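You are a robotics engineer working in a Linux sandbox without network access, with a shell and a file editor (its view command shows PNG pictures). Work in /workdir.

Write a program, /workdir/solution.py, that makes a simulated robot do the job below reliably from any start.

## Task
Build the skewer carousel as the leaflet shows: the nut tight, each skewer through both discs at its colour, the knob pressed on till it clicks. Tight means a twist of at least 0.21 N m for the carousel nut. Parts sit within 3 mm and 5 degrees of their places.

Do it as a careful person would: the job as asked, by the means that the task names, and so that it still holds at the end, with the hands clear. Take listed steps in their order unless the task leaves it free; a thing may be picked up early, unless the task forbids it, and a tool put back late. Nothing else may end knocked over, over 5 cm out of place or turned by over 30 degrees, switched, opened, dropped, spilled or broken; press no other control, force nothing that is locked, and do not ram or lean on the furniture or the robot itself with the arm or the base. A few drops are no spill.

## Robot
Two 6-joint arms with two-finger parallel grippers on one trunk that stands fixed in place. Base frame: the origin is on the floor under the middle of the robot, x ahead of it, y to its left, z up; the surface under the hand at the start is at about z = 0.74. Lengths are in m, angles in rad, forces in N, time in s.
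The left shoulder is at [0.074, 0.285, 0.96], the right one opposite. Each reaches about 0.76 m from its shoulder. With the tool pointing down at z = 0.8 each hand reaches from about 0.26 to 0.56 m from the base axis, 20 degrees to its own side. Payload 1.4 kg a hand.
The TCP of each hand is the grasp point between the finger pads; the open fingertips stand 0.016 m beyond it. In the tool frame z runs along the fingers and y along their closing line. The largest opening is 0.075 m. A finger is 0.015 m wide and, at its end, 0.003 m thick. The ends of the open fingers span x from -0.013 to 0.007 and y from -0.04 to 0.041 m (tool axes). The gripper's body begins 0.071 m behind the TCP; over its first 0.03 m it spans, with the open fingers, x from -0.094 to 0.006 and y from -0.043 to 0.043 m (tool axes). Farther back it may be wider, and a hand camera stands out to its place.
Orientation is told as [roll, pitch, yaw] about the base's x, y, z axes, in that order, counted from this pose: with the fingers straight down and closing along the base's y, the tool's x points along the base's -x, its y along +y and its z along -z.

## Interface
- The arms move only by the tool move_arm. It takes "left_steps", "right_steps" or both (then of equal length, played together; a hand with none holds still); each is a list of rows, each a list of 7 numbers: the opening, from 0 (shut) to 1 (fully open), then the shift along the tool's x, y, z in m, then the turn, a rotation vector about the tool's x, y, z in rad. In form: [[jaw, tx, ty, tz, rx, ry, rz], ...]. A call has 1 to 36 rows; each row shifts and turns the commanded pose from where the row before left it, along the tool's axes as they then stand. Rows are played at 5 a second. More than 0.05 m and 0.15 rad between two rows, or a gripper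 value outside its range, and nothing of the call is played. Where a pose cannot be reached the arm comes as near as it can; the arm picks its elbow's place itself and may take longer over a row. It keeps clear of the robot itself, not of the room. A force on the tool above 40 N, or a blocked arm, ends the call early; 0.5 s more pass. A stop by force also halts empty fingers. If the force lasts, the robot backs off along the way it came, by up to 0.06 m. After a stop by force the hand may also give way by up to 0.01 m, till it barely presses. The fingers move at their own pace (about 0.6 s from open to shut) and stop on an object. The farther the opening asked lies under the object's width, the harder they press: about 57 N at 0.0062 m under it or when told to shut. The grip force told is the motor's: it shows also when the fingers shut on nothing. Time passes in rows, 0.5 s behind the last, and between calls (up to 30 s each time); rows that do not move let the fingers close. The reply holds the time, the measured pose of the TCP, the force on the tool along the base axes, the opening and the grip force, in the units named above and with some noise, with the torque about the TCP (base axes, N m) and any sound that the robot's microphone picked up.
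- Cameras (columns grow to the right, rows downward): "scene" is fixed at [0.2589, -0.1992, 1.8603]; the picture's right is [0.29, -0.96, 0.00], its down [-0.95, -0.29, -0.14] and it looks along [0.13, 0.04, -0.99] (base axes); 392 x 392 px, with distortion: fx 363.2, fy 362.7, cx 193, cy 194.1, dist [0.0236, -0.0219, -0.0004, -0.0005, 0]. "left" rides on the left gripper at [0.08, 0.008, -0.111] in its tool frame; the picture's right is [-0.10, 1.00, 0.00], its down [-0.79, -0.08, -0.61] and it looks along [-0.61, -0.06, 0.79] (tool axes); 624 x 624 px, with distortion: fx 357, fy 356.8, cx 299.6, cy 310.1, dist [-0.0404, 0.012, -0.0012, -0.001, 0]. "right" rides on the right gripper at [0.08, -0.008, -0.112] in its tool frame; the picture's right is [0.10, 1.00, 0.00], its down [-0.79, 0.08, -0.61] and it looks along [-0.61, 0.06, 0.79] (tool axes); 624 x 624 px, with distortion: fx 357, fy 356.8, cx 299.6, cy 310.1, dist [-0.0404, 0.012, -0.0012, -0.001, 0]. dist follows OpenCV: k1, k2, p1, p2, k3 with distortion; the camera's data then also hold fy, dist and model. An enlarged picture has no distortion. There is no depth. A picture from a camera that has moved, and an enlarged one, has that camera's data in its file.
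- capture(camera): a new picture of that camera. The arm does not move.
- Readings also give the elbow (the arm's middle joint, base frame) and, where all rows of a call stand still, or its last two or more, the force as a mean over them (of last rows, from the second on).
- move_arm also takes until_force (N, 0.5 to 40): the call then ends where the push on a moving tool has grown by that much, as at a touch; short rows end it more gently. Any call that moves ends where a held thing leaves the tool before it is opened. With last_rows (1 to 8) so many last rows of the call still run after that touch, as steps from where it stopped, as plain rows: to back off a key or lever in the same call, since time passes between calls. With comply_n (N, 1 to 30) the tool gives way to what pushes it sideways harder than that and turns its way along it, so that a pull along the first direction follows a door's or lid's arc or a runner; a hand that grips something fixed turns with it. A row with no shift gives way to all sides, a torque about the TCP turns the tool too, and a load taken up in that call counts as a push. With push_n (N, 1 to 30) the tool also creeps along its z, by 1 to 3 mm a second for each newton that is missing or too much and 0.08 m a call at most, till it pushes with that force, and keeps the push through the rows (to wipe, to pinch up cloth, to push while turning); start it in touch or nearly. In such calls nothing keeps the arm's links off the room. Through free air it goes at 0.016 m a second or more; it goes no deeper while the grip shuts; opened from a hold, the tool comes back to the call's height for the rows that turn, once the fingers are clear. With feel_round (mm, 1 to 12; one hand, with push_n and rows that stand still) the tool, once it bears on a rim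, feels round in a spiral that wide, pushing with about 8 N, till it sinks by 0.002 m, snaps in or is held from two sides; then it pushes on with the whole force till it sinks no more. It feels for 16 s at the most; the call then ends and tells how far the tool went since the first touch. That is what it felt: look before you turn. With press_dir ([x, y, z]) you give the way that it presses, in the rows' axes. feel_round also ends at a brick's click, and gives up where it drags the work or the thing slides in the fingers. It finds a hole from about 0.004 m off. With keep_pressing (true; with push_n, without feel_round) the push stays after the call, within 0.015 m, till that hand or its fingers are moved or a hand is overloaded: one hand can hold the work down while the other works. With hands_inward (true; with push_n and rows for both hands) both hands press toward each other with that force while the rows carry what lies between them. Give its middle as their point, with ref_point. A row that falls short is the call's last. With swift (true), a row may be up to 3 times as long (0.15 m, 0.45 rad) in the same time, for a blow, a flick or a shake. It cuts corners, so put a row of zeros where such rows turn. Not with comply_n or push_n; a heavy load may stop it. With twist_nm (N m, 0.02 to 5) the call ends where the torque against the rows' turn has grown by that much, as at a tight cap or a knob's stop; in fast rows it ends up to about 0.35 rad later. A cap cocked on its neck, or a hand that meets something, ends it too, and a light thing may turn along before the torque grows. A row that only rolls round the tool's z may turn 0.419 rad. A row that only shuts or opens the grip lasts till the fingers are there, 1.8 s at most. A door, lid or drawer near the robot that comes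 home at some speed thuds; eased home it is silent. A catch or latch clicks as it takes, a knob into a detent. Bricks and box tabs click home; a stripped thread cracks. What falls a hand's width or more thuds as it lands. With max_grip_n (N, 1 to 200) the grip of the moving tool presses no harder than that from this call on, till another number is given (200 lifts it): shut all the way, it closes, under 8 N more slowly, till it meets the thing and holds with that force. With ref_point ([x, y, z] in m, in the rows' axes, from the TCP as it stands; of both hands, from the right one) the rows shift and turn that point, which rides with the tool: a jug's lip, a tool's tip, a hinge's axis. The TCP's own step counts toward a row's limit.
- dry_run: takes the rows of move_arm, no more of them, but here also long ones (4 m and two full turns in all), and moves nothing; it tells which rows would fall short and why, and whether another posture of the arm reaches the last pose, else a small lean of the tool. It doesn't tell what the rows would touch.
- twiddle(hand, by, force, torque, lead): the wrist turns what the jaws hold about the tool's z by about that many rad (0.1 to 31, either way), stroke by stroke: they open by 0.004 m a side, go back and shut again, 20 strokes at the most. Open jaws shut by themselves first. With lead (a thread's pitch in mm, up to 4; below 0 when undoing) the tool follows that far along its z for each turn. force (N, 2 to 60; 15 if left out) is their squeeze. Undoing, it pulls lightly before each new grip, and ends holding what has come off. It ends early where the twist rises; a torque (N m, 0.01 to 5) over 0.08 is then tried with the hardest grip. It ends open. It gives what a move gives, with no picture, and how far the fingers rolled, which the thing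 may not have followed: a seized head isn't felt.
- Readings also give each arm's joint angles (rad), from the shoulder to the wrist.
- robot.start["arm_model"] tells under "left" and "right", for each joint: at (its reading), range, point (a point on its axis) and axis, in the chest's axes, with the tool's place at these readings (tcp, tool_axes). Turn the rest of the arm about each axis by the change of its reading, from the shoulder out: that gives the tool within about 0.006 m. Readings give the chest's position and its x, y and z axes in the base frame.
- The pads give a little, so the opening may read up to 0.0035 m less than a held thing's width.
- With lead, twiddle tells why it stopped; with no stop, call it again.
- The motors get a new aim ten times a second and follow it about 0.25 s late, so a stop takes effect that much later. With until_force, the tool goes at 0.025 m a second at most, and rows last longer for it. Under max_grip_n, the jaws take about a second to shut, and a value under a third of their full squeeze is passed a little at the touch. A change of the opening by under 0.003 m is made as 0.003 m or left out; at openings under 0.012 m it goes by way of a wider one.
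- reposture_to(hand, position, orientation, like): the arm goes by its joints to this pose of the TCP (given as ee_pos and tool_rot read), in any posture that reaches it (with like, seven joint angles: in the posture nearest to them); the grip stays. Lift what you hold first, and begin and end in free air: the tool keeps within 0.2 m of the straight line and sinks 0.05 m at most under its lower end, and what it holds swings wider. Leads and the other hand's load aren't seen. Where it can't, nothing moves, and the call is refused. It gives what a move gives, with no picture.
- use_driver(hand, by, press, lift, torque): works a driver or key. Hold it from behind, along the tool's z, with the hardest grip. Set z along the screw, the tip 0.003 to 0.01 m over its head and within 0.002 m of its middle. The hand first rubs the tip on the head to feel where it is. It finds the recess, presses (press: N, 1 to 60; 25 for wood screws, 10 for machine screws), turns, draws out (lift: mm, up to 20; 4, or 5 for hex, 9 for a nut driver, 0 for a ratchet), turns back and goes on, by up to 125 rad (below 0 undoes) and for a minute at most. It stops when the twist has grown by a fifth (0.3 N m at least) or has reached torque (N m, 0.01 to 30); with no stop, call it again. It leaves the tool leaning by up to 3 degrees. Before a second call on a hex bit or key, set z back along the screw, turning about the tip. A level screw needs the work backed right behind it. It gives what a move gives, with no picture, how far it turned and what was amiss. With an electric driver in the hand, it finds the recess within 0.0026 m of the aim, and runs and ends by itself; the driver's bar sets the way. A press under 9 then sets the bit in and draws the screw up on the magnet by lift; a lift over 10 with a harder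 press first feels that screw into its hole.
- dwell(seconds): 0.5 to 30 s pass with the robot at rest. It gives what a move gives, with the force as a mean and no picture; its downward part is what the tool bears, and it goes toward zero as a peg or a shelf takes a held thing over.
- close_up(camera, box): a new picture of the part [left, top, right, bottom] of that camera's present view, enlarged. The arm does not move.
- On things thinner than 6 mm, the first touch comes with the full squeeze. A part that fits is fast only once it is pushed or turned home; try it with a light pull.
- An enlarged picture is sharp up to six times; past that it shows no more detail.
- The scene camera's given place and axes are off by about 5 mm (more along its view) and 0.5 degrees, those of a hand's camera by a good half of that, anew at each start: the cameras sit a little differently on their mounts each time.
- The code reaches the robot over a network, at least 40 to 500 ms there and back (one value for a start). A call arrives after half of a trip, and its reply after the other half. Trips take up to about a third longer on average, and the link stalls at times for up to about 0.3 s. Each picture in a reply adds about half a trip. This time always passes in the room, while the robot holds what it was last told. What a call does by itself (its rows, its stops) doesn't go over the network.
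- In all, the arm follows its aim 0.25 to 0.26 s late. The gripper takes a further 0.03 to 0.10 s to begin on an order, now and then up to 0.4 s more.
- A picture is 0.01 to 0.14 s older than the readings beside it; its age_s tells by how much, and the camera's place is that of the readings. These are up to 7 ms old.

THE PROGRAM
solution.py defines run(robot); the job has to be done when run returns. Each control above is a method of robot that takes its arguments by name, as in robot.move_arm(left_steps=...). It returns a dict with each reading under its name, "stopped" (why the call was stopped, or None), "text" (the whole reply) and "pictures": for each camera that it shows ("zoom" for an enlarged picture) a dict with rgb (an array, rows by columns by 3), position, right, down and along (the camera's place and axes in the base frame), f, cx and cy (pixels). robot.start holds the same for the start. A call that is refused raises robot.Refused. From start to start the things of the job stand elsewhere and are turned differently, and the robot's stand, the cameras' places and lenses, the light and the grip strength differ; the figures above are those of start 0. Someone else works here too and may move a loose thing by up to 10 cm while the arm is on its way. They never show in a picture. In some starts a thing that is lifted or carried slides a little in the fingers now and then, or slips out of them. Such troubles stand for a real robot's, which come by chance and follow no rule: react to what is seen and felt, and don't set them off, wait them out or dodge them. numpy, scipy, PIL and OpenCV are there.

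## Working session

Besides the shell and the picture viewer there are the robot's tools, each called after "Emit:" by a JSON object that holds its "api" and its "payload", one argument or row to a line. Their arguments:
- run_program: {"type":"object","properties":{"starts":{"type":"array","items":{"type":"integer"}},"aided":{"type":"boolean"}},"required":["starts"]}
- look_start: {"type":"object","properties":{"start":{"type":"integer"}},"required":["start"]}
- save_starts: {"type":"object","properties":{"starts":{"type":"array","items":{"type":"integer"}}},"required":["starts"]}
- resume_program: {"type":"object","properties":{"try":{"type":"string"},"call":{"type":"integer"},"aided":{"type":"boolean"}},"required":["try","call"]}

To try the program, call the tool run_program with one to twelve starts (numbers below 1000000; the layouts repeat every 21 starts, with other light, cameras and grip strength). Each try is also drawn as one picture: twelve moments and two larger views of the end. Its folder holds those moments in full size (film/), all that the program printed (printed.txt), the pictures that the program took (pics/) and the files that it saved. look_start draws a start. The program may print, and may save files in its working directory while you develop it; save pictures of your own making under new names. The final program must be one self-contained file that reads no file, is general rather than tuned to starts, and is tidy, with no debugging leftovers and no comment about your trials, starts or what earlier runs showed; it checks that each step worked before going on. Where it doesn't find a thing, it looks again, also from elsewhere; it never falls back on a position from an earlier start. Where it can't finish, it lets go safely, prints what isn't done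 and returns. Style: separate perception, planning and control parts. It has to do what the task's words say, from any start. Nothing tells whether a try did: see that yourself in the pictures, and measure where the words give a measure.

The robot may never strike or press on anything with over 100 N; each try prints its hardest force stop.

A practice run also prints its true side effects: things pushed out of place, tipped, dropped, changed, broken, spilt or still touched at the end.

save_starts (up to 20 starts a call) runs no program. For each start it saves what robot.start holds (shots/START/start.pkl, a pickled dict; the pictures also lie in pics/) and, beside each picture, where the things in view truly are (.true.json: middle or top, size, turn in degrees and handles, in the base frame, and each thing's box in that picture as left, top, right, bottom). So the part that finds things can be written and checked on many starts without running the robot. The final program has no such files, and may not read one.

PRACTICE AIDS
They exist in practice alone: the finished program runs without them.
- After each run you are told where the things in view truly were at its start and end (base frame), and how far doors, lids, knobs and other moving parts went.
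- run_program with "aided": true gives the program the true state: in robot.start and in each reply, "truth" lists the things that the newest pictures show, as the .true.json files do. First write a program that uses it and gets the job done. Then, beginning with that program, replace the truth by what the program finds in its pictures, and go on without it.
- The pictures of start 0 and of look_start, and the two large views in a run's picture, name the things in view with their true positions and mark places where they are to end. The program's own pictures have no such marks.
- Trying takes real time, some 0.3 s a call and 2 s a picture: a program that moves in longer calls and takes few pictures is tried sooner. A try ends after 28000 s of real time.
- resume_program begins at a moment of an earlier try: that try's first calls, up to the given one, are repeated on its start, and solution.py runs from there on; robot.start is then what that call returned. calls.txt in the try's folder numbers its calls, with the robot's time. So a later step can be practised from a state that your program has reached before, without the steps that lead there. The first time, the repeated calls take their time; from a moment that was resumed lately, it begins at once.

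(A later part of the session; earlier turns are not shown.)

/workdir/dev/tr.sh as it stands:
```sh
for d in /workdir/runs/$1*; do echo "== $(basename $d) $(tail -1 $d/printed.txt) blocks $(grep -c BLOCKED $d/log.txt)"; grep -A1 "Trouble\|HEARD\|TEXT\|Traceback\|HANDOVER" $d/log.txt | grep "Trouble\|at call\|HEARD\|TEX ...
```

Emit:
{"api": "run_program", "payload": {
  "starts": [97,1016,1034,1024,1025],
  "aided": true
}}

```text
start 97: the program ran to its end; ended at 1463 s after 988 calls; force stops 0; side effects: none; picture: runs/061_start97/film.png
truly, at the start (base frame, m): carousel foot middle [0.494, -0.009, 0.835], turned -91.0 degrees; drip pan middle [0.369, -0.25, 0.758], turned -110.0 degrees; short spacer middle [0.465, 0.395, 0.753], turned 114.0 degrees; silver skewer disc middle [0.54, 0.207, 0.758], turned -86.0 degrees; long spacer middle [0.59, 0.375, 0.778], turned -21.0 degrees; black skewer disc middle [0.375, 0.195, 0.758], turned -86.0 degrees; brass collar middle [0.306, 0.299, 0.755], turned -37.0 degrees; red skewer middle [0.334, -0.385, 0.809], turned -88.0 degrees; green skewer middle [0.406, -0.382, 0.809], turned -88.0 degrees; red skewer middle [0.37, -0.383, 0.809], turned -88.0 degrees; green skewer middle [0.514, -0.379, 0.809], turned -88.0 degrees; red skewer middle [0.442, -0.381, 0.809], turned -88.0 degrees; green skewer middle [0.55, -0.377, 0.809], turned -88.0 degrees; red skewer middle [0.478, -0.38, 0.809], turned -88.0 degrees; green skewer middle [0.586, -0.376, 0.809], turned -88.0 degrees; carousel nut middle [0.638, -0.179, 0.747], turned -7.0 degrees
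truly, at the end (base frame, m): carousel foot middle [0.388, -0.006, 0.835], turned -93.0 degrees; drip pan middle [0.388, -0.006, 0.762], turned -93.0 degrees; short spacer middle [0.388, -0.006, 0.78], turned -3.0 degrees; silver skewer disc middle [0.388, -0.006, 0.798], turned -93.0 degrees; long spacer middle [0.388, -0.006, 0.838], turned -93.0 degrees; black skewer disc middle [0.388, -0.006, 0.878], turned -94.0 degrees; brass collar middle [0.388, -0.006, 0.895], turned -3.0 degrees; red skewer middle [0.333, -0.004, 0.833], turned -18.0 degrees; green skewer middle [0.431, 0.029, 0.833], turned -48.0 degrees; red skewer middle [0.393, 0.049, 0.833], turned -8.0 degrees; green skewer middle [0.352, 0.035, 0.833], turned -33.0 degrees; red skewer middle [0.444, -0.011, 0.833], turned -63.0 degrees; green skewer middle [0.346, -0.044, 0.833], turned -33.0 degrees; red skewer middle [0.385, -0.063, 0.833], turned -33.0 degrees; green skewer middle [0.425, -0.05, 0.833], turned -48.0 degrees; carousel nut middle [0.388, -0.006, 0.909], turned 9.0 degrees
steps done 20 fails 1 calls 988 real 1035 cpu 117 MB 524

start 1016: the program ran to its end; ended at 1574 s after 989 calls; force stops 0; side effects: none; picture: runs/061_start1016/film.png
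truly, at the start (base frame, m): carousel foot middle [0.43, -0.055, 0.835], turned -86.0 degrees; drip pan middle [0.362, -0.292, 0.758], turned -169.0 degrees; short spacer middle [0.315, 0.297, 0.756], turned 145.0 degrees; silver skewer disc middle [0.476, 0.183, 0.758], turned -86.0 degrees; long spacer middle [0.544, 0.312, 0.778], turned 51.0 degrees; black skewer disc middle [0.31, 0.173, 0.758], turned -86.0 degrees; brass collar middle [0.406, 0.35, 0.755], turned 56.0 degrees; red skewer middle [0.29, -0.429, 0.809], turned -90.0 degrees; green skewer middle [0.362, -0.429, 0.809], turned -90.0 degrees; red skewer middle [0.326, -0.429, 0.809], turned -90.0 degrees; green skewer middle [0.47, -0.429, 0.809], turned -90.0 degrees; red skewer middle [0.398, -0.429, 0.809], turned -90.0 degrees; green skewer middle [0.506, -0.429, 0.809], turned -90.0 degrees; red skewer middle [0.434, -0.429, 0.809], turned -90.0 degrees; green skewer middle [0.542, -0.429, 0.809], turned -90.0 degrees; carousel nut middle [0.523, -0.216, 0.755], turned 32.0 degrees
truly, at the end (base frame, m): carousel foot middle [0.39, -0.019, 0.835], turned -82.0 degrees; drip pan middle [0.39, -0.019, 0.762], turned -171.0 degrees; short spacer middle [0.39, -0.019, 0.78], turned -172.0 degrees; silver skewer disc middle [0.39, -0.019, 0.798], turned -82.0 degrees; long spacer middle [0.39, -0.019, 0.838], turned 8.0 degrees; black skewer disc middle [0.39, -0.019, 0.878], turned -83.0 degrees; brass collar middle [0.39, -0.019, 0.895], turned 7.0 degrees; red skewer middle [0.445, -0.013, 0.833], turned -36.0 degrees; green skewer middle [0.424, 0.024, 0.833], turned -36.0 degrees; red skewer middle [0.333, -0.026, 0.833], turned -6.0 degrees; green skewer middle [0.434, -0.054,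 0.833], turned -37.0 degrees; red skewer middle [0.383, 0.036, 0.833], turned -37.0 degrees; green skewer middle [0.346, 0.014, 0.833], turned -22.0 degrees; red skewer middle [0.396, -0.076, 0.833], turned -37.0 degrees; green skewer middle [0.355, -0.064, 0.833], turned -36.0 degrees; carousel nut middle [0.39, -0.019, 0.909], turned 34.0 degrees
steps done 20 fails 0 calls 989 real 1062 cpu 123 MB 518

start 1034: the program ran to its end; ended at 1778 s after 1228 calls; force stops 0; side effects: none; picture: runs/061_start1034/film.png
truly, at the start (base frame, m): carousel foot middle [0.472, 0.022, 0.835], turned -89.0 degrees; drip pan middle [0.384, -0.214, 0.758], turned -6.0 degrees; short spacer middle [0.305, 0.438, 0.748], turned 68.0 degrees; silver skewer disc middle [0.544, 0.242, 0.758], turned -99.0 degrees; long spacer middle [0.602, 0.36, 0.778], turned 53.0 degrees; black skewer disc middle [0.38, 0.267, 0.758], turned -99.0 degrees; brass collar middle [0.407, 0.379, 0.755], turned 97.0 degrees; red skewer middle [0.345, -0.354, 0.809], turned -89.0 degrees; green skewer middle [0.417, -0.352, 0.809], turned -89.0 degrees; red skewer middle [0.381, -0.353, 0.809], turned -89.0 degrees; green skewer middle [0.524, -0.35, 0.809], turned -89.0 degrees; red skewer middle [0.452, -0.351, 0.809], turned -89.0 degrees; green skewer middle [0.56, -0.349, 0.809], turned -89.0 degrees; red skewer middle [0.488, -0.351, 0.809], turned -89.0 degrees; green skewer middle [0.596, -0.348, 0.809], turned -89.0 degrees; carousel nut middle [0.614, -0.137, 0.755], turned 27.0 degrees
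truly, at the end (base frame, m): carousel foot middle [0.376, -0.007, 0.835], turned -102.0 degrees; drip pan middle [0.376, -0.007, 0.762], turned -12.0 degrees; silver skewer disc middle [0.376, -0.008, 0.798], turned -102.0 degrees; long spacer middle [0.376, -0.007, 0.838], turned -13.0 degrees; black skewer disc middle [0.376, -0.007, 0.878], turned -102.0 degrees; brass collar middle [0.376, -0.007, 0.895], turned 78.0 degrees; red skewer middle [0.432, -0.02, 0.833], turned -26.0 degrees; green skewer middle [0.424, 0.022, 0.833], turned -41.0 degrees; red skewer middle [0.388, 0.046, 0.833], turned -26.0 degrees; green skewer middle [0.346, 0.039, 0.833], turned -41.0 degrees; red skewer middle [0.322, 0.003, 0.833], turned -27.0 degrees; green skewer middle [0.33, -0.038, 0.833], turned -42.0 degrees; red skewer middle [0.365, -0.063, 0.833], turned -41.0 degrees; green skewer middle [0.408, -0.055, 0.833], turned -41.0 degrees; carousel nut middle [0.376, -0.007, 0.909], turned 20.0 degrees; lifting knob middle [0.376, -0.007, 0.933], turned -76.0 degrees
steps done 20 fails 3 calls 1228 real 1208 cpu 124 MB 515

start 1024: the program ran to its end; ended at 1586 s after 886 calls; force stops 0; side effects: none; picture: runs/061_start1024/film.png
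truly, at the start (base frame, m): carousel foot middle [0.489, 0.046, 0.835], turned -92.0 degrees; drip pan middle [0.391, -0.205, 0.758], turned 7.0 degrees; short spacer middle [0.364, 0.427, 0.756], turned 3.0 degrees; silver skewer disc middle [0.57, 0.261, 0.758], turned -91.0 degrees; long spacer middle [0.602, 0.378, 0.778], turned -67.0 degrees; black skewer disc middle [0.404, 0.265, 0.758], turned -91.0 degrees; brass collar middle [0.525, 0.453, 0.753], turned -3.0 degrees; red skewer middle [0.387, -0.344, 0.809], turned -87.0 degrees; green skewer middle [0.459, -0.34, 0.809], turned -87.0 degrees; red skewer middle [0.423, -0.342, 0.809], turned -87.0 degrees; green skewer middle [0.567, -0.334, 0.809], turned -87.0 degrees; red skewer middle [0.495, -0.338, 0.809], turned -87.0 degrees; green skewer middle [0.603, -0.331, 0.809], turned -87.0 degrees; red skewer middle [0.531, -0.336, 0.809], turned -87.0 degrees; green skewer middle [0.639, -0.329, 0.809], turned -87.0 degrees; carousel nut middle [0.693, -0.114, 0.747], turned 98.0 degrees
truly, at the end (base frame, m): carousel foot middle [0.384, 0.005, 0.835], turned -94.0 degrees; drip pan middle [0.384, 0.005, 0.762], turned -4.0 degrees; short spacer middle [0.384, 0.005, 0.78], turned -94.0 degrees; silver skewer disc middle [0.384, 0.005, 0.798], turned -94.0 degrees; long spacer middle [0.384, 0.005, 0.838], turned -94.0 degrees; black skewer disc middle [0.384, 0.005, 0.878], turned -94.0 degrees; brass collar middle [0.384, 0.005, 0.895], turned -94.0 degrees; red skewer middle [0.389, 0.06, 0.833], turned -30.0 degrees; green skewer middle [0.347, 0.046, 0.833], turned -32.0 degrees; red skewer middle [0.381, -0.052, 0.833], turned -44.0 degrees; green skewer middle [0.426, 0.041, 0.833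], turned -44.0 degrees; red skewer middle [0.329, 0.008, 0.833], turned -32.0 degrees; green skewer middle [0.421, -0.038, 0.833], turned -44.0 degrees; red skewer middle [0.44, 0.0, 0.833], turned -45.0 degrees; green skewer middle [0.342, -0.033, 0.833], turned -43.0 degrees; carousel nut middle [0.384, 0.005, 0.909], turned 128.0 degrees
steps done 20 fails 0 calls 886 real 1102 cpu 111 MB 550

start 1025: the program ran to its end; ended at 1696 s after 867 calls; force stops 0; side effects: none; picture: runs/061_start1025/film.png
truly, at the start (base frame, m): carousel foot middle [0.492, 0.147, 0.835], turned 180.0 degrees; drip pan middle [0.357, -0.097, 0.758], turned 83.0 degrees; short spacer middle [0.47, 0.533, 0.756], turned 42.0 degrees; silver skewer disc middle [0.561, 0.376, 0.758], turned -164.0 degrees; long spacer middle [0.582, 0.533, 0.778], turned -24.0 degrees; black skewer disc middle [0.376, 0.367, 0.758], turned -94.0 degrees; brass collar middle [0.402, 0.502, 0.755], turned -94.0 degrees; red skewer middle [0.358, -0.261, 0.809], turned -88.0 degrees; green skewer middle [0.43, -0.258, 0.809], turned -88.0 degrees; red skewer middle [0.394, -0.259, 0.809], turned -88.0 degrees; green skewer middle [0.538, -0.253, 0.809], turned -88.0 degrees; red skewer middle [0.466, -0.256, 0.809], turned -88.0 degrees; green skewer middle [0.574, -0.252, 0.809], turned -88.0 degrees; red skewer middle [0.502, -0.255, 0.809], turned -88.0 degrees; green skewer middle [0.61, -0.25, 0.809], turned -88.0 degrees; carousel nut middle [0.589, -0.047, 0.755], turned 66.0 degrees
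truly, at the end (base frame, m): carousel foot middle [0.357, 0.087, 0.835], turned 178.0 degrees; drip pan middle [0.357, 0.087, 0.762], turned 88.0 degrees; short spacer middle [0.357, 0.087, 0.78], turned -2.0 degrees; silver skewer disc middle [0.357, 0.087, 0.798], turned 178.0 degrees; long spacer middle [0.357, 0.087, 0.838], turned -93.0 degrees; black skewer disc middle [0.357, 0.087, 0.878], turned 177.0 degrees; brass collar middle [0.357, 0.087, 0.895], turned 177.0 degrees; red skewer middle [0.412, 0.084, 0.833], turned -30.0 degrees; green skewer middle [0.398, 0.124, 0.833], turned -60.0 degrees; red skewer middle [0.36, 0.142, 0.833], turned -44.0 degrees; green skewer middle [0.393, 0.045, 0.833], turned -45.0 degrees; red skewer middle [0.353, 0.03, 0.833], turned -46.0 degrees; green skewer middle [0.315, 0.049, 0.833], turned -45.0 degrees; red skewer middle [0.301, 0.089, 0.833], turned -45.0 degrees; green skewer middle [0.319, 0.13, 0.833], turned -46.0 degrees; carousel nut middle [0.357, 0.087, 0.909], turned 40.0 degrees
steps done 20 fails 0 calls 867 real 1127 cpu 112 MB 539
```

```bash
cd /workdir; bash dev/tr.sh 061; wc -l src/*; ls runs | tail -20
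```

```text
== 061_start1016 steps done 20 fails 0 calls 989 real 1062 cpu 123 MB 518 blocks 5
   HEARD snap at call 985 t=1563
== 061_start1024 steps done 20 fails 0 calls 886 real 1102 cpu 111 MB 550 blocks 0
   HEARD snap at call 880 t=1572
== 061_start1025 steps done 20 fails 0 calls 867 real 1127 cpu 112 MB 539 blocks 0
   HEARD snap at call 862 t=1683
== 061_start1034 steps done 20 fails 3 calls 1228 real 1208 cpu 124 MB 515 blocks 18
Trouble at "put the drip pan on": the drip pan is not where it was
   at call 152 sight < grip < pick_up < install < attempt
Trouble at "put the drip pan on": the drip pan does not go on the bar
   at call 369 pass_bar_top < put_in < install < attempt
   HEARD thud at call 514 t=762
   TEXT call 599 stopped in row 1 (left hand): the held thing left the tool; the commanded pose is now the measured one
Trouble at "put the long spacer on": stopped in row 1 (left hand): the held thing left the tool; the commanded pose is now the measured one
   at call 599 travel < put_in < install < attempt
   HEARD snap at call 1223 t=1767
== 061_start97 steps done 20 fails 1 calls 988 real 1035 cpu 117 MB 524 blocks 7
   TEXT call 155 stopped in row 4 (left hand): the held thing left the tool; the commanded pose is now the measured one
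Trouble at "put the drip pan on": stopped in row 4 (left hand): the held thing left the tool; the commanded pose is now the measured one
   at call 155 glide < lift < pick_up < install < attempt
   HEARD snap at call 983 t=1451
   127 src/a_geometry.py
    74 src/b_arm.py
   336 src/c_fit.py
   177 src/d_parts.py
   178 src/e_map.py
   152 src/f_search.py
   191 src/g_eyes.py
   427 src/h_plan.py
   187 src/i_hand.py
   171 src/j_scout.py
   433 src/k_handling.py
   180 src/l_job.py
  2633 total
053_start54
053_start55
054_start48
055_start42
056_start55
057_start35
057_start37
057_start38
057_start39
057_start40
058_start102
058_start84
058_start90
058_start96
058_start97
061_start1016
061_start1024
061_start1025
061_start1034
061_start97
```

```bash
cd /workdir; cat src/a_geometry.py src/b_arm.py src/c_fit.py
```

```text
import copy
import itertools
import math

import cv2
import numpy as np
from scipy.sparse.csgraph import dijkstra
from scipy.spatial import ConvexHull
from scipy.spatial.transform import Rotation

# ======================================================================================
# Geometry: poses are 4 x 4 matrices, lengths are metres, angles are radians
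# ======================================================================================

MM = 0.001
DEG = math.pi / 180
UP = np.array([0.0, 0.0, 1.0])
FINGERS_DOWN = np.diag([-1.0, 1.0, -1.0])
norm = np.linalg.norm


def unit(v):
    v = np.asarray(v, float)
    return v / np.maximum(norm(v, axis=-1, keepdims=True), 1e-12)


def turn(vector):
    """Rotation matrix of a rotation vector."""
    return cv2.Rodrigues(np.asarray(vector, float))[0]


def turn_vector(R):
    return Rotation.from_matrix(R).as_rotvec()


def rot_x(a):
    return turn([a, 0, 0])


def rot_y(a):
    return turn([0, a, 0])


def rot_z(a):
    return turn([0, 0, a])


def turn_onto(a, b):
    """The smallest rotation that takes direction a to direction b."""
    axis = np.cross(a, b)
    return turn(unit(axis) * math.atan2(norm(axis), np.dot(a, b)))


def pose(R=np.eye(3), p=(0, 0, 0)):
    T = np.eye(4)
    T[:3, :3], T[:3, 3] = R, p
    return T


def shift(x=0.0, y=0.0, z=0.0):
    return pose(p=(x, y, z))


def inverse(T):
    return pose(T[:3, :3].T, -T[:3, :3].T @ T[:3, 3])


def apply(T, points):
    return np.asarray(points, float) @ T[:3, :3].T + T[:3, 3]


def twist(d):
    """Pose of a small motion (shift, rotation vector)."""
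    return pose(turn(d[3:]), d[:3])


def difference(A, B):
    """Shift and rotation vector that lead from pose A to pose B, in A's axes."""
    D = inverse(A) @ B
    return np.r_[D[:3, 3], turn_vector(D[:3, :3])]


def blend(A, B, share):
    return A @ twist(difference(A, B) * share)


def carry(T):
    """Matrix that tells a small motion of a frame in the axes of a pose T that rides on it."""
    A = np.kron(np.eye(2), T[:3, :3].T)
    A[:3, 3:] = T[:3, :3].T @ np.cross(np.eye(3), T[:3, 3]).T
    return A


def gap(A, B):
    """Distance between the origins of two poses."""
    return norm(A[..., :3, 3] - B[..., :3, 3], axis=-1)


def ring(radius, z, count):
    a = np.arange(count) * 2 * math.pi / count
    return np.stack([radius * np.cos(a), radius * np.sin(a), z + 0 * a], 1)


def wrap(a, period=2 * math.pi):
    return (a + period / 2) % period - period / 2


def heading(v):
    return math.atan2(v[1], v[0])


def tilt_of(T):
    return math.acos(np.clip(T[2, 2], -1, 1))


def yaw_of(T):
    """Turn about the vertical that is left once the pose's z axis is set upright."""
    return heading((turn_onto(T[:3, 2], UP) @ T[:3, :3])[:, 0])


def upright(p, yaw=0.0):
    return pose(rot_z(yaw), p)


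def tool_pose(p, yaw=0.0, lean=0.0):
    """Tool with a level closing line; the fingers lean from straight down toward the heading yaw."""
    return pose(rot_z(yaw) @ rot_y(-lean) @ FINGERS_DOWN, p)


# ======================================================================================
# The arm's kinematics
# ======================================================================================

def about(axis, angles):
    """Rotation matrices about a base axis (0, 1 or 2), one for each angle."""
    R = np.zeros(np.shape(angles) + (3, 3))
    i, j = (axis + 1) % 3, (axis + 2) % 3
    R[..., axis, axis] = 1
    R[..., i, i] = R[..., j, j] = np.cos(angles)
    R[..., j, i], R[..., i, j] = np.sin(angles), -np.sin(angles)
    return R


class Linkage:
    """Closed-form kinematics. Joints: swing, shoulder, elbow, wrist pitch, wrist swing, roll."""

    def __init__(self, start, side):
        model = start['arm_model'][side]
        point = np.array(model['point']) + start['chest position']
        upper, fore, hinge = point[3] - point[1], point[4] - point[3], unit(model['axis'][5])
        wrist = point[5] + hinge * np.dot(point[4] - point[5], hinge)
        self.base = np.r_[point[0, :2], point[1, 2]]
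        self.shoulder, self.upper, self.fore = norm(point[1] - self.base), norm(upper), norm(fore)
        self.crank = model['at'][3] - math.acos(np.dot(unit(upper), unit(fore)))
        self.neck = norm(wrist - point[4])
        self.reach = np.array(model['tool_axes']) @ (np.add(model['tcp'], start['chest position']) - wrist)
        ranges = np.array(model['range'])
        self.limits = np.array([(-2.0, 2.0), ranges[1], (self.crank + 0.2, ranges[3, 1]), ranges[4],
                                (-1.3, 1.3), ranges[6]])

    def joints(self, T):
        """Joint angles for one or many tool poses; NaN beyond the arm's length."""
        R = T[..., :3, :3]
        wrist = T[..., :3, 3] - R @ self.reach - self.base
        swing = np.arctan2(wrist[..., 1], wrist[..., 0])
        local = about(2, -swing) @ R @ FINGERS_DOWN
        pitch = np.arctan2(local[..., 0, 2], local[..., 2, 2])
        out = np.hypot(wrist[..., 0], wrist[..., 1]) + self.neck * np.sin(pitch) - self.shoulder
        up = wrist[..., 2] + self.neck * np.cos(pitch)
        a, b, d = self.upper, self.fore, np.hypot(out, up)
        with np.errstate(invalid='ignore'):
            shoulder = np.arctan2(out, up) - np.arccos((a * a + d * d - b * b) / (2 * a * d))
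            elbow = np.arccos((d * d - a * a - b * b) / (2 * a * b)) + self.crank
        return np.stack([swing, shoulder, elbow, pitch + math.pi - shoulder - elbow,
                         -np.arcsin(np.clip(local[..., 1, 2], -1, 1)),
                         np.arctan2(local[..., 1, 0], local[..., 1, 1])], -1)

    def frames(self, q):
        """Tool pose, and a point on each joint's axis with that axis, for one or many sets of angles."""
        q = np.asarray(q, float)
        plane = about(2, q[..., 0])
        shoulder = self.base + self.shoulder * plane[..., 0]
        elbow = shoulder + self.upper * (plane @ about(1, q[..., 1]))[..., 2]
        knuckle = elbow + self.fore * (plane @ about(1, q[..., 1] + q[..., 2] - self.crank))[..., 2]
        pitched = plane @ about(1, q[..., 1:4].sum(-1) - math.pi)
        wrist = knuckle - self.neck * pitched[..., 2]
        swung = pitched @ about(0, q[..., 4])
        T = np.zeros(q.shape[:-1] + (4, 4))
        T[..., :3, :3] = swung @ about(2, q[..., 5]) @ FINGERS_DOWN
        T[..., :3, 3], T[..., 3, 3] = wrist + T[..., :3, :3] @ self.reach, 1
        points = np.stack([self.base + 0 * wrist, shoulder, elbow, knuckle, wrist, wrist], -2)
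        axes = np.stack([plane[..., 2]] + 3 * [plane[..., 1]] + [pitched[..., 0], swung[..., 2]], -2)
        return T, points, axes

    def tool(self, q):
        return self.frames(q)[0]

    def margin(self, q):
        """How far the angles stay from the joints' ends; negative where they cannot be taken."""
        room = np.minimum(q - self.limits[:, 0], self.limits[:, 1] - q).min(-1)
        return np.nan_to_num(room, nan=-1.0)


# ======================================================================================
# Perception: outlines of shapes, and fitting them to pictures
# ======================================================================================

class Shape:
    """A body of revolution about z, with further edges.

    profile: (radius, height, flags) rows from the bottom up; 'e' marks a circular edge, 'c' a circle that
    shows only as part of the contour, 's' a wall (up to the next row) whose silhouette shows.
    lines: straight edges. spots: level circles (x, y, z, radius). bar: a square bar, as (half width,
    height) rows. rough: how far the edges stray from all this. covers: other shapes, each with its pose on this one, that only hide.
    """

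    def __init__(self, profile, lines=(), spots=(), bar=(), rough=0.0):
        rows = [(r * MM, z * MM, flags) for r, z, flags in profile]
        pairs = list(zip(rows, rows[1:]))
        self.circles = [(0, 0, z, r) for r, z, flags in rows if 'e' in flags]
        self.circles += [tuple(np.array(s) * MM) for s in spots]
        self.walls = [(a[0], a[1], b[0], b[1]) for a, b in pairs if 's' in a[2]]
        self.skin = np.array([(a[0], a[1], b[0], b[1]) for a, b in pairs])
        self.bends = [(a, b, c) for a, b, c in zip(rows, rows[1:], rows[2:]) if 'c' in b[2]]
        self.lines = [np.array(l, float) * MM for l in lines]
        self.bar = [(w * MM, z * MM) for w, z in bar]
        self.rough, self.covers = rough * MM, []
        self.radius = max(r for r, _, _ in rows)
        self.height = max(z for _, z, _ in rows)

    def plain(self):
        """This shape without the edges that depend on how it is turned about its axis."""
        bare = copy.copy(self)
        bare.circles, bare.lines, bare.bar = [c for c in self.circles if c[0] == c[1] == 0], [], []
        return bare

    def marks(self):
        """Only the edges that show how this shape is turned about its axis."""
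        marks = copy.copy(self)
        marks.circles, marks.walls, marks.bends = [c for c in self.circles if c[0] or c[1]], [], []
        return marks

    def topped(self, other, height, spots=False):
        """This shape with another one set on its axis at that height."""
        both, h = copy.copy(self), height
        both.circles = self.circles + [(x, y, z + h, r) for x, y, z, r in other.circles if spots or x == y == 0]
        both.walls = self.walls + [(r0, z0 + h, r1, z1 + h) for r0, z0, r1, z1 in other.walls]
        both.skin = np.vstack([self.skin, other.skin + [0, h, 0, h]])
        both.bends = self.bends + [[(r, z + h, f) for r, z, f in bend] for bend in other.bends]
        both.height = max(self.height, other.height + h)
        return both

    def segments(self, eye):
        """Straight edges and silhouettes as seen from eye."""
        found = list(self.lines)
        rho, towards = math.hypot(eye[0], eye[1]), heading(eye)
        for r0, z0, r1, z1 in self.walls:
            r_at_eye = r0 + (r1 - r0) * (eye[2] - z0) / (z1 - z0)
            if abs(r_at_eye) < rho:
                for side in (-1, 1):
                    a = towards + side * math.acos(r_at_eye / rho)
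                    c, s = math.cos(a), math.sin(a)
                    found.append(np.array([[r0 * c, r0 * s, z0], [r1 * c, r1 * s, z1]]))
        for (w0, z0), (w1, z1) in zip(self.bar, self.bar[1:]):
            w_at_eye = w0 + (w1 - w0) * (eye[2] - z0) / (z1 - z0)
            for sx, sy in ((1, 1), (-1, 1), (-1, -1), (1, -1)):
                if max(sx * eye[0], sy * eye[1]) > w_at_eye:
                    found.append(np.array([[sx * w0, sy * w0, z0], [sx * w1, sy * w1, z1]]))
                nx, ny = (sx + sy) / 2, (sy - sx) / 2
                if nx * eye[0] + ny * eye[1] > w_at_eye:
                    found.append(np.array([[sx * w1, sy * w1, z1], [sy * w1, -sx * w1, z1]]))
        return found

    def outline(self, eye, spacing):
        """Points on all edges, and their tangents."""
        points, tangents = [np.zeros((0, 3))], [np.zeros((0, 3))]
        for x, y, z, r in self.circles:
            a = np.linspace(0, 2 * math.pi, max(10, int(2 * math.pi * r / spacing)), endpoint=False)
            points.append(np.stack([x + r * np.cos(a), y + r * np.sin(a), z + 0 * a], 1))
            tangents.append(np.stack([-np.sin(a), np.cos(a), 0 * a], 1))
        for (r0, z0, _), (r, z, _), (r1, z1, _) in self.bends:
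            a = np.linspace(0, 2 * math.pi, max(10, int(2 * math.pi * r / spacing)), endpoint=False)
            out, above = eye[0] * np.cos(a) + eye[1] * np.sin(a) - r, eye[2] - z
            a = a[((z - z0) * out > (r - r0) * above) != ((z1 - z) * out > (r1 - r) * above)]
            points.append(np.stack([r * np.cos(a), r * np.sin(a), z + 0 * a], 1))
            tangents.append(np.stack([-np.sin(a), np.cos(a), 0 * a], 1))
        for a, b in self.segments(eye):
            n = max(2, int(norm(b - a) / spacing))
            points.append(a + (b - a) * ((np.arange(n) + 0.75) / (n + 0.5))[:, None])
            tangents.append(np.tile(unit(b - a), (n, 1)))
        return np.concatenate(points), np.concatenate(tangents)

    def hides(self, points, eye):
        """Which of the points the body hides from eye."""
        ray = eye - points
        length = norm(ray, axis=1)[:, None]
        ray = ray / length
        x, y, z = (points[:, i:i + 1] for i in range(3))
        dx, dy, dz = (ray[:, i:i + 1] for i in range(3))
        r0, z0, r1, z1 = self.skin.T
        level = np.abs(z1 - z0) < 1e-7
        slope = (r1 - r0) / np.where(level, 1, z1 - z0)
        r = r0 + slope * (z - z0)
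        a, b = dx * dx + dy * dy - (slope * dz) ** 2, x * dx + y * dy - r * slope * dz
        c = x * x + y * y - r * r
        with np.errstate(invalid='ignore', divide='ignore'):
            t = (z0 - z) / dz
            reach = np.hypot(x + t * dx, y + t * dy)
            hit = level & (t > MM) & (t < length) & ((reach - r0) * (reach - r1) < 0)
            for sign in (-1, 1):
                t = (-b + sign * np.sqrt(b * b - a * c)) / a
                hit |= ~level & (t > MM) & (t < length) & ((z + t * dz - z0) * (z + t * dz - z1) < 0)
        hit = hit.any(1)
        for shape, T in self.covers:
            hit |= shape.hides(apply(inverse(T), points), apply(inverse(T), eye))
        return hit


class Block:
    """A convex body given by its corners."""

    def __init__(self, corners):
        self.corners = np.array(corners, float)
        self.planes = np.unique(ConvexHull(self.corners).equations.round(7), axis=0)

    def distance(self, points):
        return (points @ self.planes[:, :3].T + self.planes[:, 3]).max(-1)

    def hides(self, points, eye):
        start = points @ self.planes[:, :3].T + self.planes[:, 3]
        rate = (eye - points) @ self.planes[:, :3].T
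        t = -start / np.where(np.abs(rate) < 1e-12, 1e-12, rate)
        enter = np.where(rate < 0, t, 0).max(1)
        leave = np.where(rate < 0, 1, t).min(1)
        return enter < leave


class Picture:
    """An undistorted picture with its pinhole camera, and the camera's pose as the robot reads it.
    A picture that had to be brightened is grainy, and its edges are sought on a coarser scale."""

    def __init__(self, data, gain=1.0):
        self.rgb, self.coarse = cv2.convertScaleAbs(data['rgb'], alpha=gain), math.sqrt(gain)
        self.f, self.centre = float(data['f']), np.array([data['cx'], data['cy']], float)
        u, _, v = np.linalg.svd(np.array([data['right'], data['down'], data['along']], float).T)
        self.camera = pose(u @ v, data['position'])
        self.size = np.array(self.rgb.shape[1::-1])
        self.matrix = np.array([[self.f, 0, self.centre[0]], [0, self.f, self.centre[1]], [0, 0, 1]])
        self.clear = np.ones(self.rgb.shape[:2], np.uint8)
        self._tones = {}

    def tones(self, blur):
        """The picture on a logarithmic scale, so that edges in shade count as edges in light do."""
        if blur not in self._tones:
            smooth = cv2.GaussianBlur(self.rgb.astype(np.float32), (0, 0), blur)
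            self._tones[blur] = np.log(smooth + 16)
        return self._tones[blur]

    def project(self, X):
        X = np.asarray(X, float)
        return X[..., :2] / np.maximum(X[..., 2:], 1e-6) * self.f + self.centre

    def ray(self, pixel):
        xy = (np.asarray(pixel, float) - self.centre) / self.f
        return unit(np.concatenate([xy, np.ones_like(xy[..., :1])], -1))

    def inside(self, pixels, margin=0):
        return ((pixels >= margin) & (pixels <= self.size - 1 - margin)).all(-1)

    def tones_at(self, X):
        pixels = np.float32(self.project(X)).reshape(1, -1, 2)
        return cv2.remap(self.tones(2.0), pixels, None, cv2.INTER_LINEAR, borderMode=cv2.BORDER_REPLICATE)[0]


def hidden(X, screens):
    """Which camera-frame points lie behind one of the screens, given as (body, pose in the camera)."""
    covered = np.zeros(len(X), bool)
    for body, T in screens:
        back = inverse(T)
        covered |= body.hides(apply(back, X), back[:3, 3])
    return covered


class Outline:
    """The visible edge points of a shape at pose T (camera frame) in a picture."""

    def __init__(self, picture, shape, T, screens=(), pitch=7.0):
        eye = inverse(T)[:3, 3]
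        distance = norm(eye - [0, 0, shape.height / 2])
        self.coarse = round(2 * max(picture.coarse, shape.rough * picture.f / distance)) / 2
        P, D = shape.outline(eye, pitch * distance / picture.f)
        X = apply(T, P)
        keep = (X[:, 2] > 0.02) & picture.inside(picture.project(X), 4)
        keep[keep] = ~(shape.hides(P[keep], eye) | hidden(X[keep], screens))
        self.points, X, D = P[keep], X[keep], D[keep] @ T[:3, :3].T
        self.pixels = picture.project(X)
        slant = X[:, :2] / X[:, 2:]
        along = D[:, :2] - slant * D[:, 2:]
        self.weight = np.clip(norm(along, axis=1), 0.15, 1.0)
        self.tangent = unit(along)
        self.normal = self.tangent[:, ::-1] * [-1, 1]
        rate = np.c_[self.normal, -(self.normal * slant).sum(1)] * (picture.f / X[:, 2:]) @ T[:3, :3]
        self.jacobian = np.c_[rate, np.cross(self.points, rate)]

    def responses(self, picture, reach):
        """Offsets along the normals, and how clearly the picture has an edge at each of them."""
        stride, reach = max(self.coarse, reach / 16), max(reach, 3 * self.coarse)
        steps = np.arange(-int(reach / stride) - 2, int(reach / stride) + 3) * stride
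        tones = picture.tones(round(max(1.0, 0.8 * stride), 1))
        lanes = []
        for lane in np.array([-2.5, 0.0, 2.5]) * self.coarse:
            at = (self.pixels + lane * self.tangent)[:, None] + steps[:, None] * self.normal[:, None]
            lanes.append(cv2.remap(tones, at.astype(np.float32), None, cv2.INTER_LINEAR,
                                   borderMode=cv2.BORDER_REPLICATE))
        mean = sum(lanes) / 3
        across = norm(mean[:, 2:] - mean[:, :-2], axis=2) / (2 * stride)
        along = norm(lanes[2] - lanes[0], axis=2)[:, 1:-1] / (5 * self.coarse)
        low, mid, high = across[:, :-2], across[:, 1:-1], across[:, 2:]
        peak = (mid >= low) & (mid > high)
        offsets = steps[2:-2] + stride * np.where(peak, (high - low) / (2 * (2 * mid - low - high) + 1e-9), 0)
        grain = 2.5 * np.median(along) + 0.004 / stride
        clarity = peak * mid ** 2 / (mid ** 2 + grain ** 2 + (3 * along[:, 1:-1]) ** 2)
        return offsets, clarity ** 2


class Fit:
    """A fitted pose (camera frame), its covariance, and as its score the share of the outline that lies on
    edges (less where these all run one way). The merit also counts how long that outline is."""

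    def __init__(self, T, score, covariance=None, length=0.0):
        self.T, self.score, self.covariance = T, score, covariance
        self.merit = score * length ** 0.4


def spread(shift_sigma, tilt_sigma, yaw_sigma=None):
    """Information matrix of a guess with these uncertainties, in the shape's own axes."""
    shifts = np.broadcast_to(shift_sigma, 3)
    return np.diag(np.r_[shifts, tilt_sigma, tilt_sigma, yaw_sigma or tilt_sigma] ** -2.0)


def fit_shape(pictures, shape, T, information, screens=(), reaches=(12, 6, 3), guess=None):
    """Moves the pose until the shape's outline lies on the edges of pictures taken from one place."""
    guess = T if guess is None else guess
    score, normal = 0.0, information
    for reach in reaches:
        outlines = [(p, Outline(p, shape, T, screens)) for p in pictures]
        outlines = [(o, *o.responses(p, reach)) for p, o in outlines if len(o.points)]
        if sum(len(o.points) for o, _, _ in outlines) < 12:
            return Fit(T, 0.0)
        J, weight, normals = (np.concatenate([getattr(o, name) for o, _, _ in outlines])
                              for name in ('jacobian', 'weight', 'normal'))
        offsets, clarity = (np.concatenate([o[i] for o in outlines]) for i in (1, 2))
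        away, d, coarse = difference(guess, T), np.zeros(6), outlines[0][0].coarse
        for sigma in np.geomspace(max(0.55 * reach, 1.2 * coarse), max(0.2 * reach, 0.9 * coarse), 6):
            miss = offsets - (J @ d)[:, None]
            match = clarity * np.exp(-0.5 * (miss / sigma) ** 2)
            w = weight / (match.sum(1) + 0.15) / (2 * sigma) ** 2
            normal = J.T @ (J * (w * match.sum(1))[:, None]) + information
            d = d + np.linalg.solve(normal, J.T @ (w * (match * miss).sum(1)) - information @ (away + d))
        miss = offsets - (J @ d)[:, None]
        met = (clarity * np.exp(-0.5 * (miss / (1.5 * coarse)) ** 2)).max(1)
        found, due = (np.linalg.det(normals.T * w @ normals + 1e-3 * np.eye(2)) for w in (weight * met, weight))
        score = min(np.average(met, weights=weight), 1.4 * math.sqrt(found / due))
        T = T @ twist(d)
    return Fit(T, score, np.linalg.inv(normal), weight.sum())


class EdgeMap:
    """A small copy of a picture that tells, for each of several directions, where such edges run."""

    DIRECTIONS = 12

    def __init__(self, picture, scale, reach):
        self.scale, self.reach = scale, int(reach / scale) + 1
        small, clear = self.shrink(picture.tones(1.0)), self.shrink(picture.clear) > 0.99
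        gx, gy = (cv2.Scharr(small, -1, *d) / 32 for d in ((1, 0), (0, 1)))
        xx, yy, xy = (gx * gx).sum(2), (gy * gy).sum(2), (gx * gy).sum(2)
        energy = xx + yy
        clarity = clear * energy / (energy + 6 * np.median(energy[clear]) + 0.015 ** 2)
        slope = 0.5 * np.arctan2(2 * xy, xx - yy)
        self.layers = []
        for k in range(self.DIRECTIONS):
            match = (clarity * np.cos(slope - k * math.pi / self.DIRECTIONS) ** 12).astype(np.float32)
            match = cv2.GaussianBlur(cv2.dilate(match, np.ones((2, 2))), (0, 0), 0.8)
            self.layers.append(self.pad(match - 0.5 * cv2.blur(match, (15, 15))))

    def shrink(self, image):
        return cv2.resize(np.float32(image), None, fx=1 / self.scale, fy=1 / self.scale, interpolation=cv2.INTER_AREA)

    def pad(self, layer):
        """A layer in whole hundredths, with a rim for the shifts."""
        return np.pad(np.int8(np.rint(100 * layer)), (self.reach, self.reach + 2))

    def means(self, layers, pixels, weights=None):
        """Mean of what the layers hold at the pixels, for every shift of them within reach."""
        n, weights = 2 * self.reach + 1, np.ones(len(pixels)) if weights is None else weights
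        total = np.zeros((n, n), np.float32)
        for layer, (u, v), w in zip(layers, (pixels / self.scale + 0.5).astype(int), weights):
            total += np.float32(w) * layer[v:v + n, u:u + n]
        return total / max(100 * np.sum(weights), 1e-6)

    def scores(self, outline, balanced=False):
        """How well the outline lies on edges, for every shift; balanced asks for edges both ways."""
        angles = np.arctan2(outline.normal[:, 1], outline.normal[:, 0])
        directions = np.rint(angles / math.pi * self.DIRECTIONS).astype(int) % self.DIRECTIONS
        main = np.cos(2 * angles - np.angle(outline.weight @ np.exp(2j * angles))) > 0
        a, b = (self.means([self.layers[k] for k in directions[group]], outline.pixels[group], outline.weight[group])
                for group in (main, ~main))
        mean = b + (a - b) * (outline.weight @ main / max(outline.weight.sum(), 1e-6))
        return np.minimum(mean, 1.15 * np.sqrt(a.clip(0) * b.clip(0))) if balanced else mean

    def peaks(self, scores, count):
        """The best scores, each with its shift in the picture."""
        for _ in range(count):
            v, u = np.unravel_index(scores.argmax(), scores.shape)
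            yield float(scores[v, u]), (np.array([u, v]) - self.reach) * self.scale
            scores[max(0, v - 4):v + 5, max(0, u - 4):u + 5] = -1


def search_shape(pictures, shape, guesses, slack, information, screens=(), tries=4):
    """Fits of the shape, best first, near the guessed poses; slack is how far aside it may lie."""
    picture = pictures[0]
    middle = np.array([0, 0, shape.height / 2])
    pixels_per_metre = picture.f / norm(apply(guesses[0], middle))
    scale = float(np.clip(pixels_per_metre * shape.radius / 22, 1.5, 4.0))
    edges, starts = EdgeMap(picture, scale, slack * pixels_per_metre), []
    for T in guesses:
        outline = Outline(picture, shape, T, screens, pitch=3.5 * scale)
        if len(outline.points) >= 10:
            at = picture.project(apply(T, middle))
            length = outline.weight.sum() ** 0.4
            starts += [(score * length, pose(turn_onto(picture.ray(at), picture.ray(at + step))) @ T)
                       for score, step in edges.peaks(edges.scores(outline), 2)]
    starts.sort(key=lambda s: -s[0])
    reaches = (4 * scale, 2.5 * scale, 1.5 * scale + 1, 3)
    fits = [fit_shape(pictures, shape, T, information, screens, reaches) for _, T in starts[:tries]]
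    return sorted(fits, key=lambda f: -f.merit) or [Fit(guesses[0], 0.0)]
```

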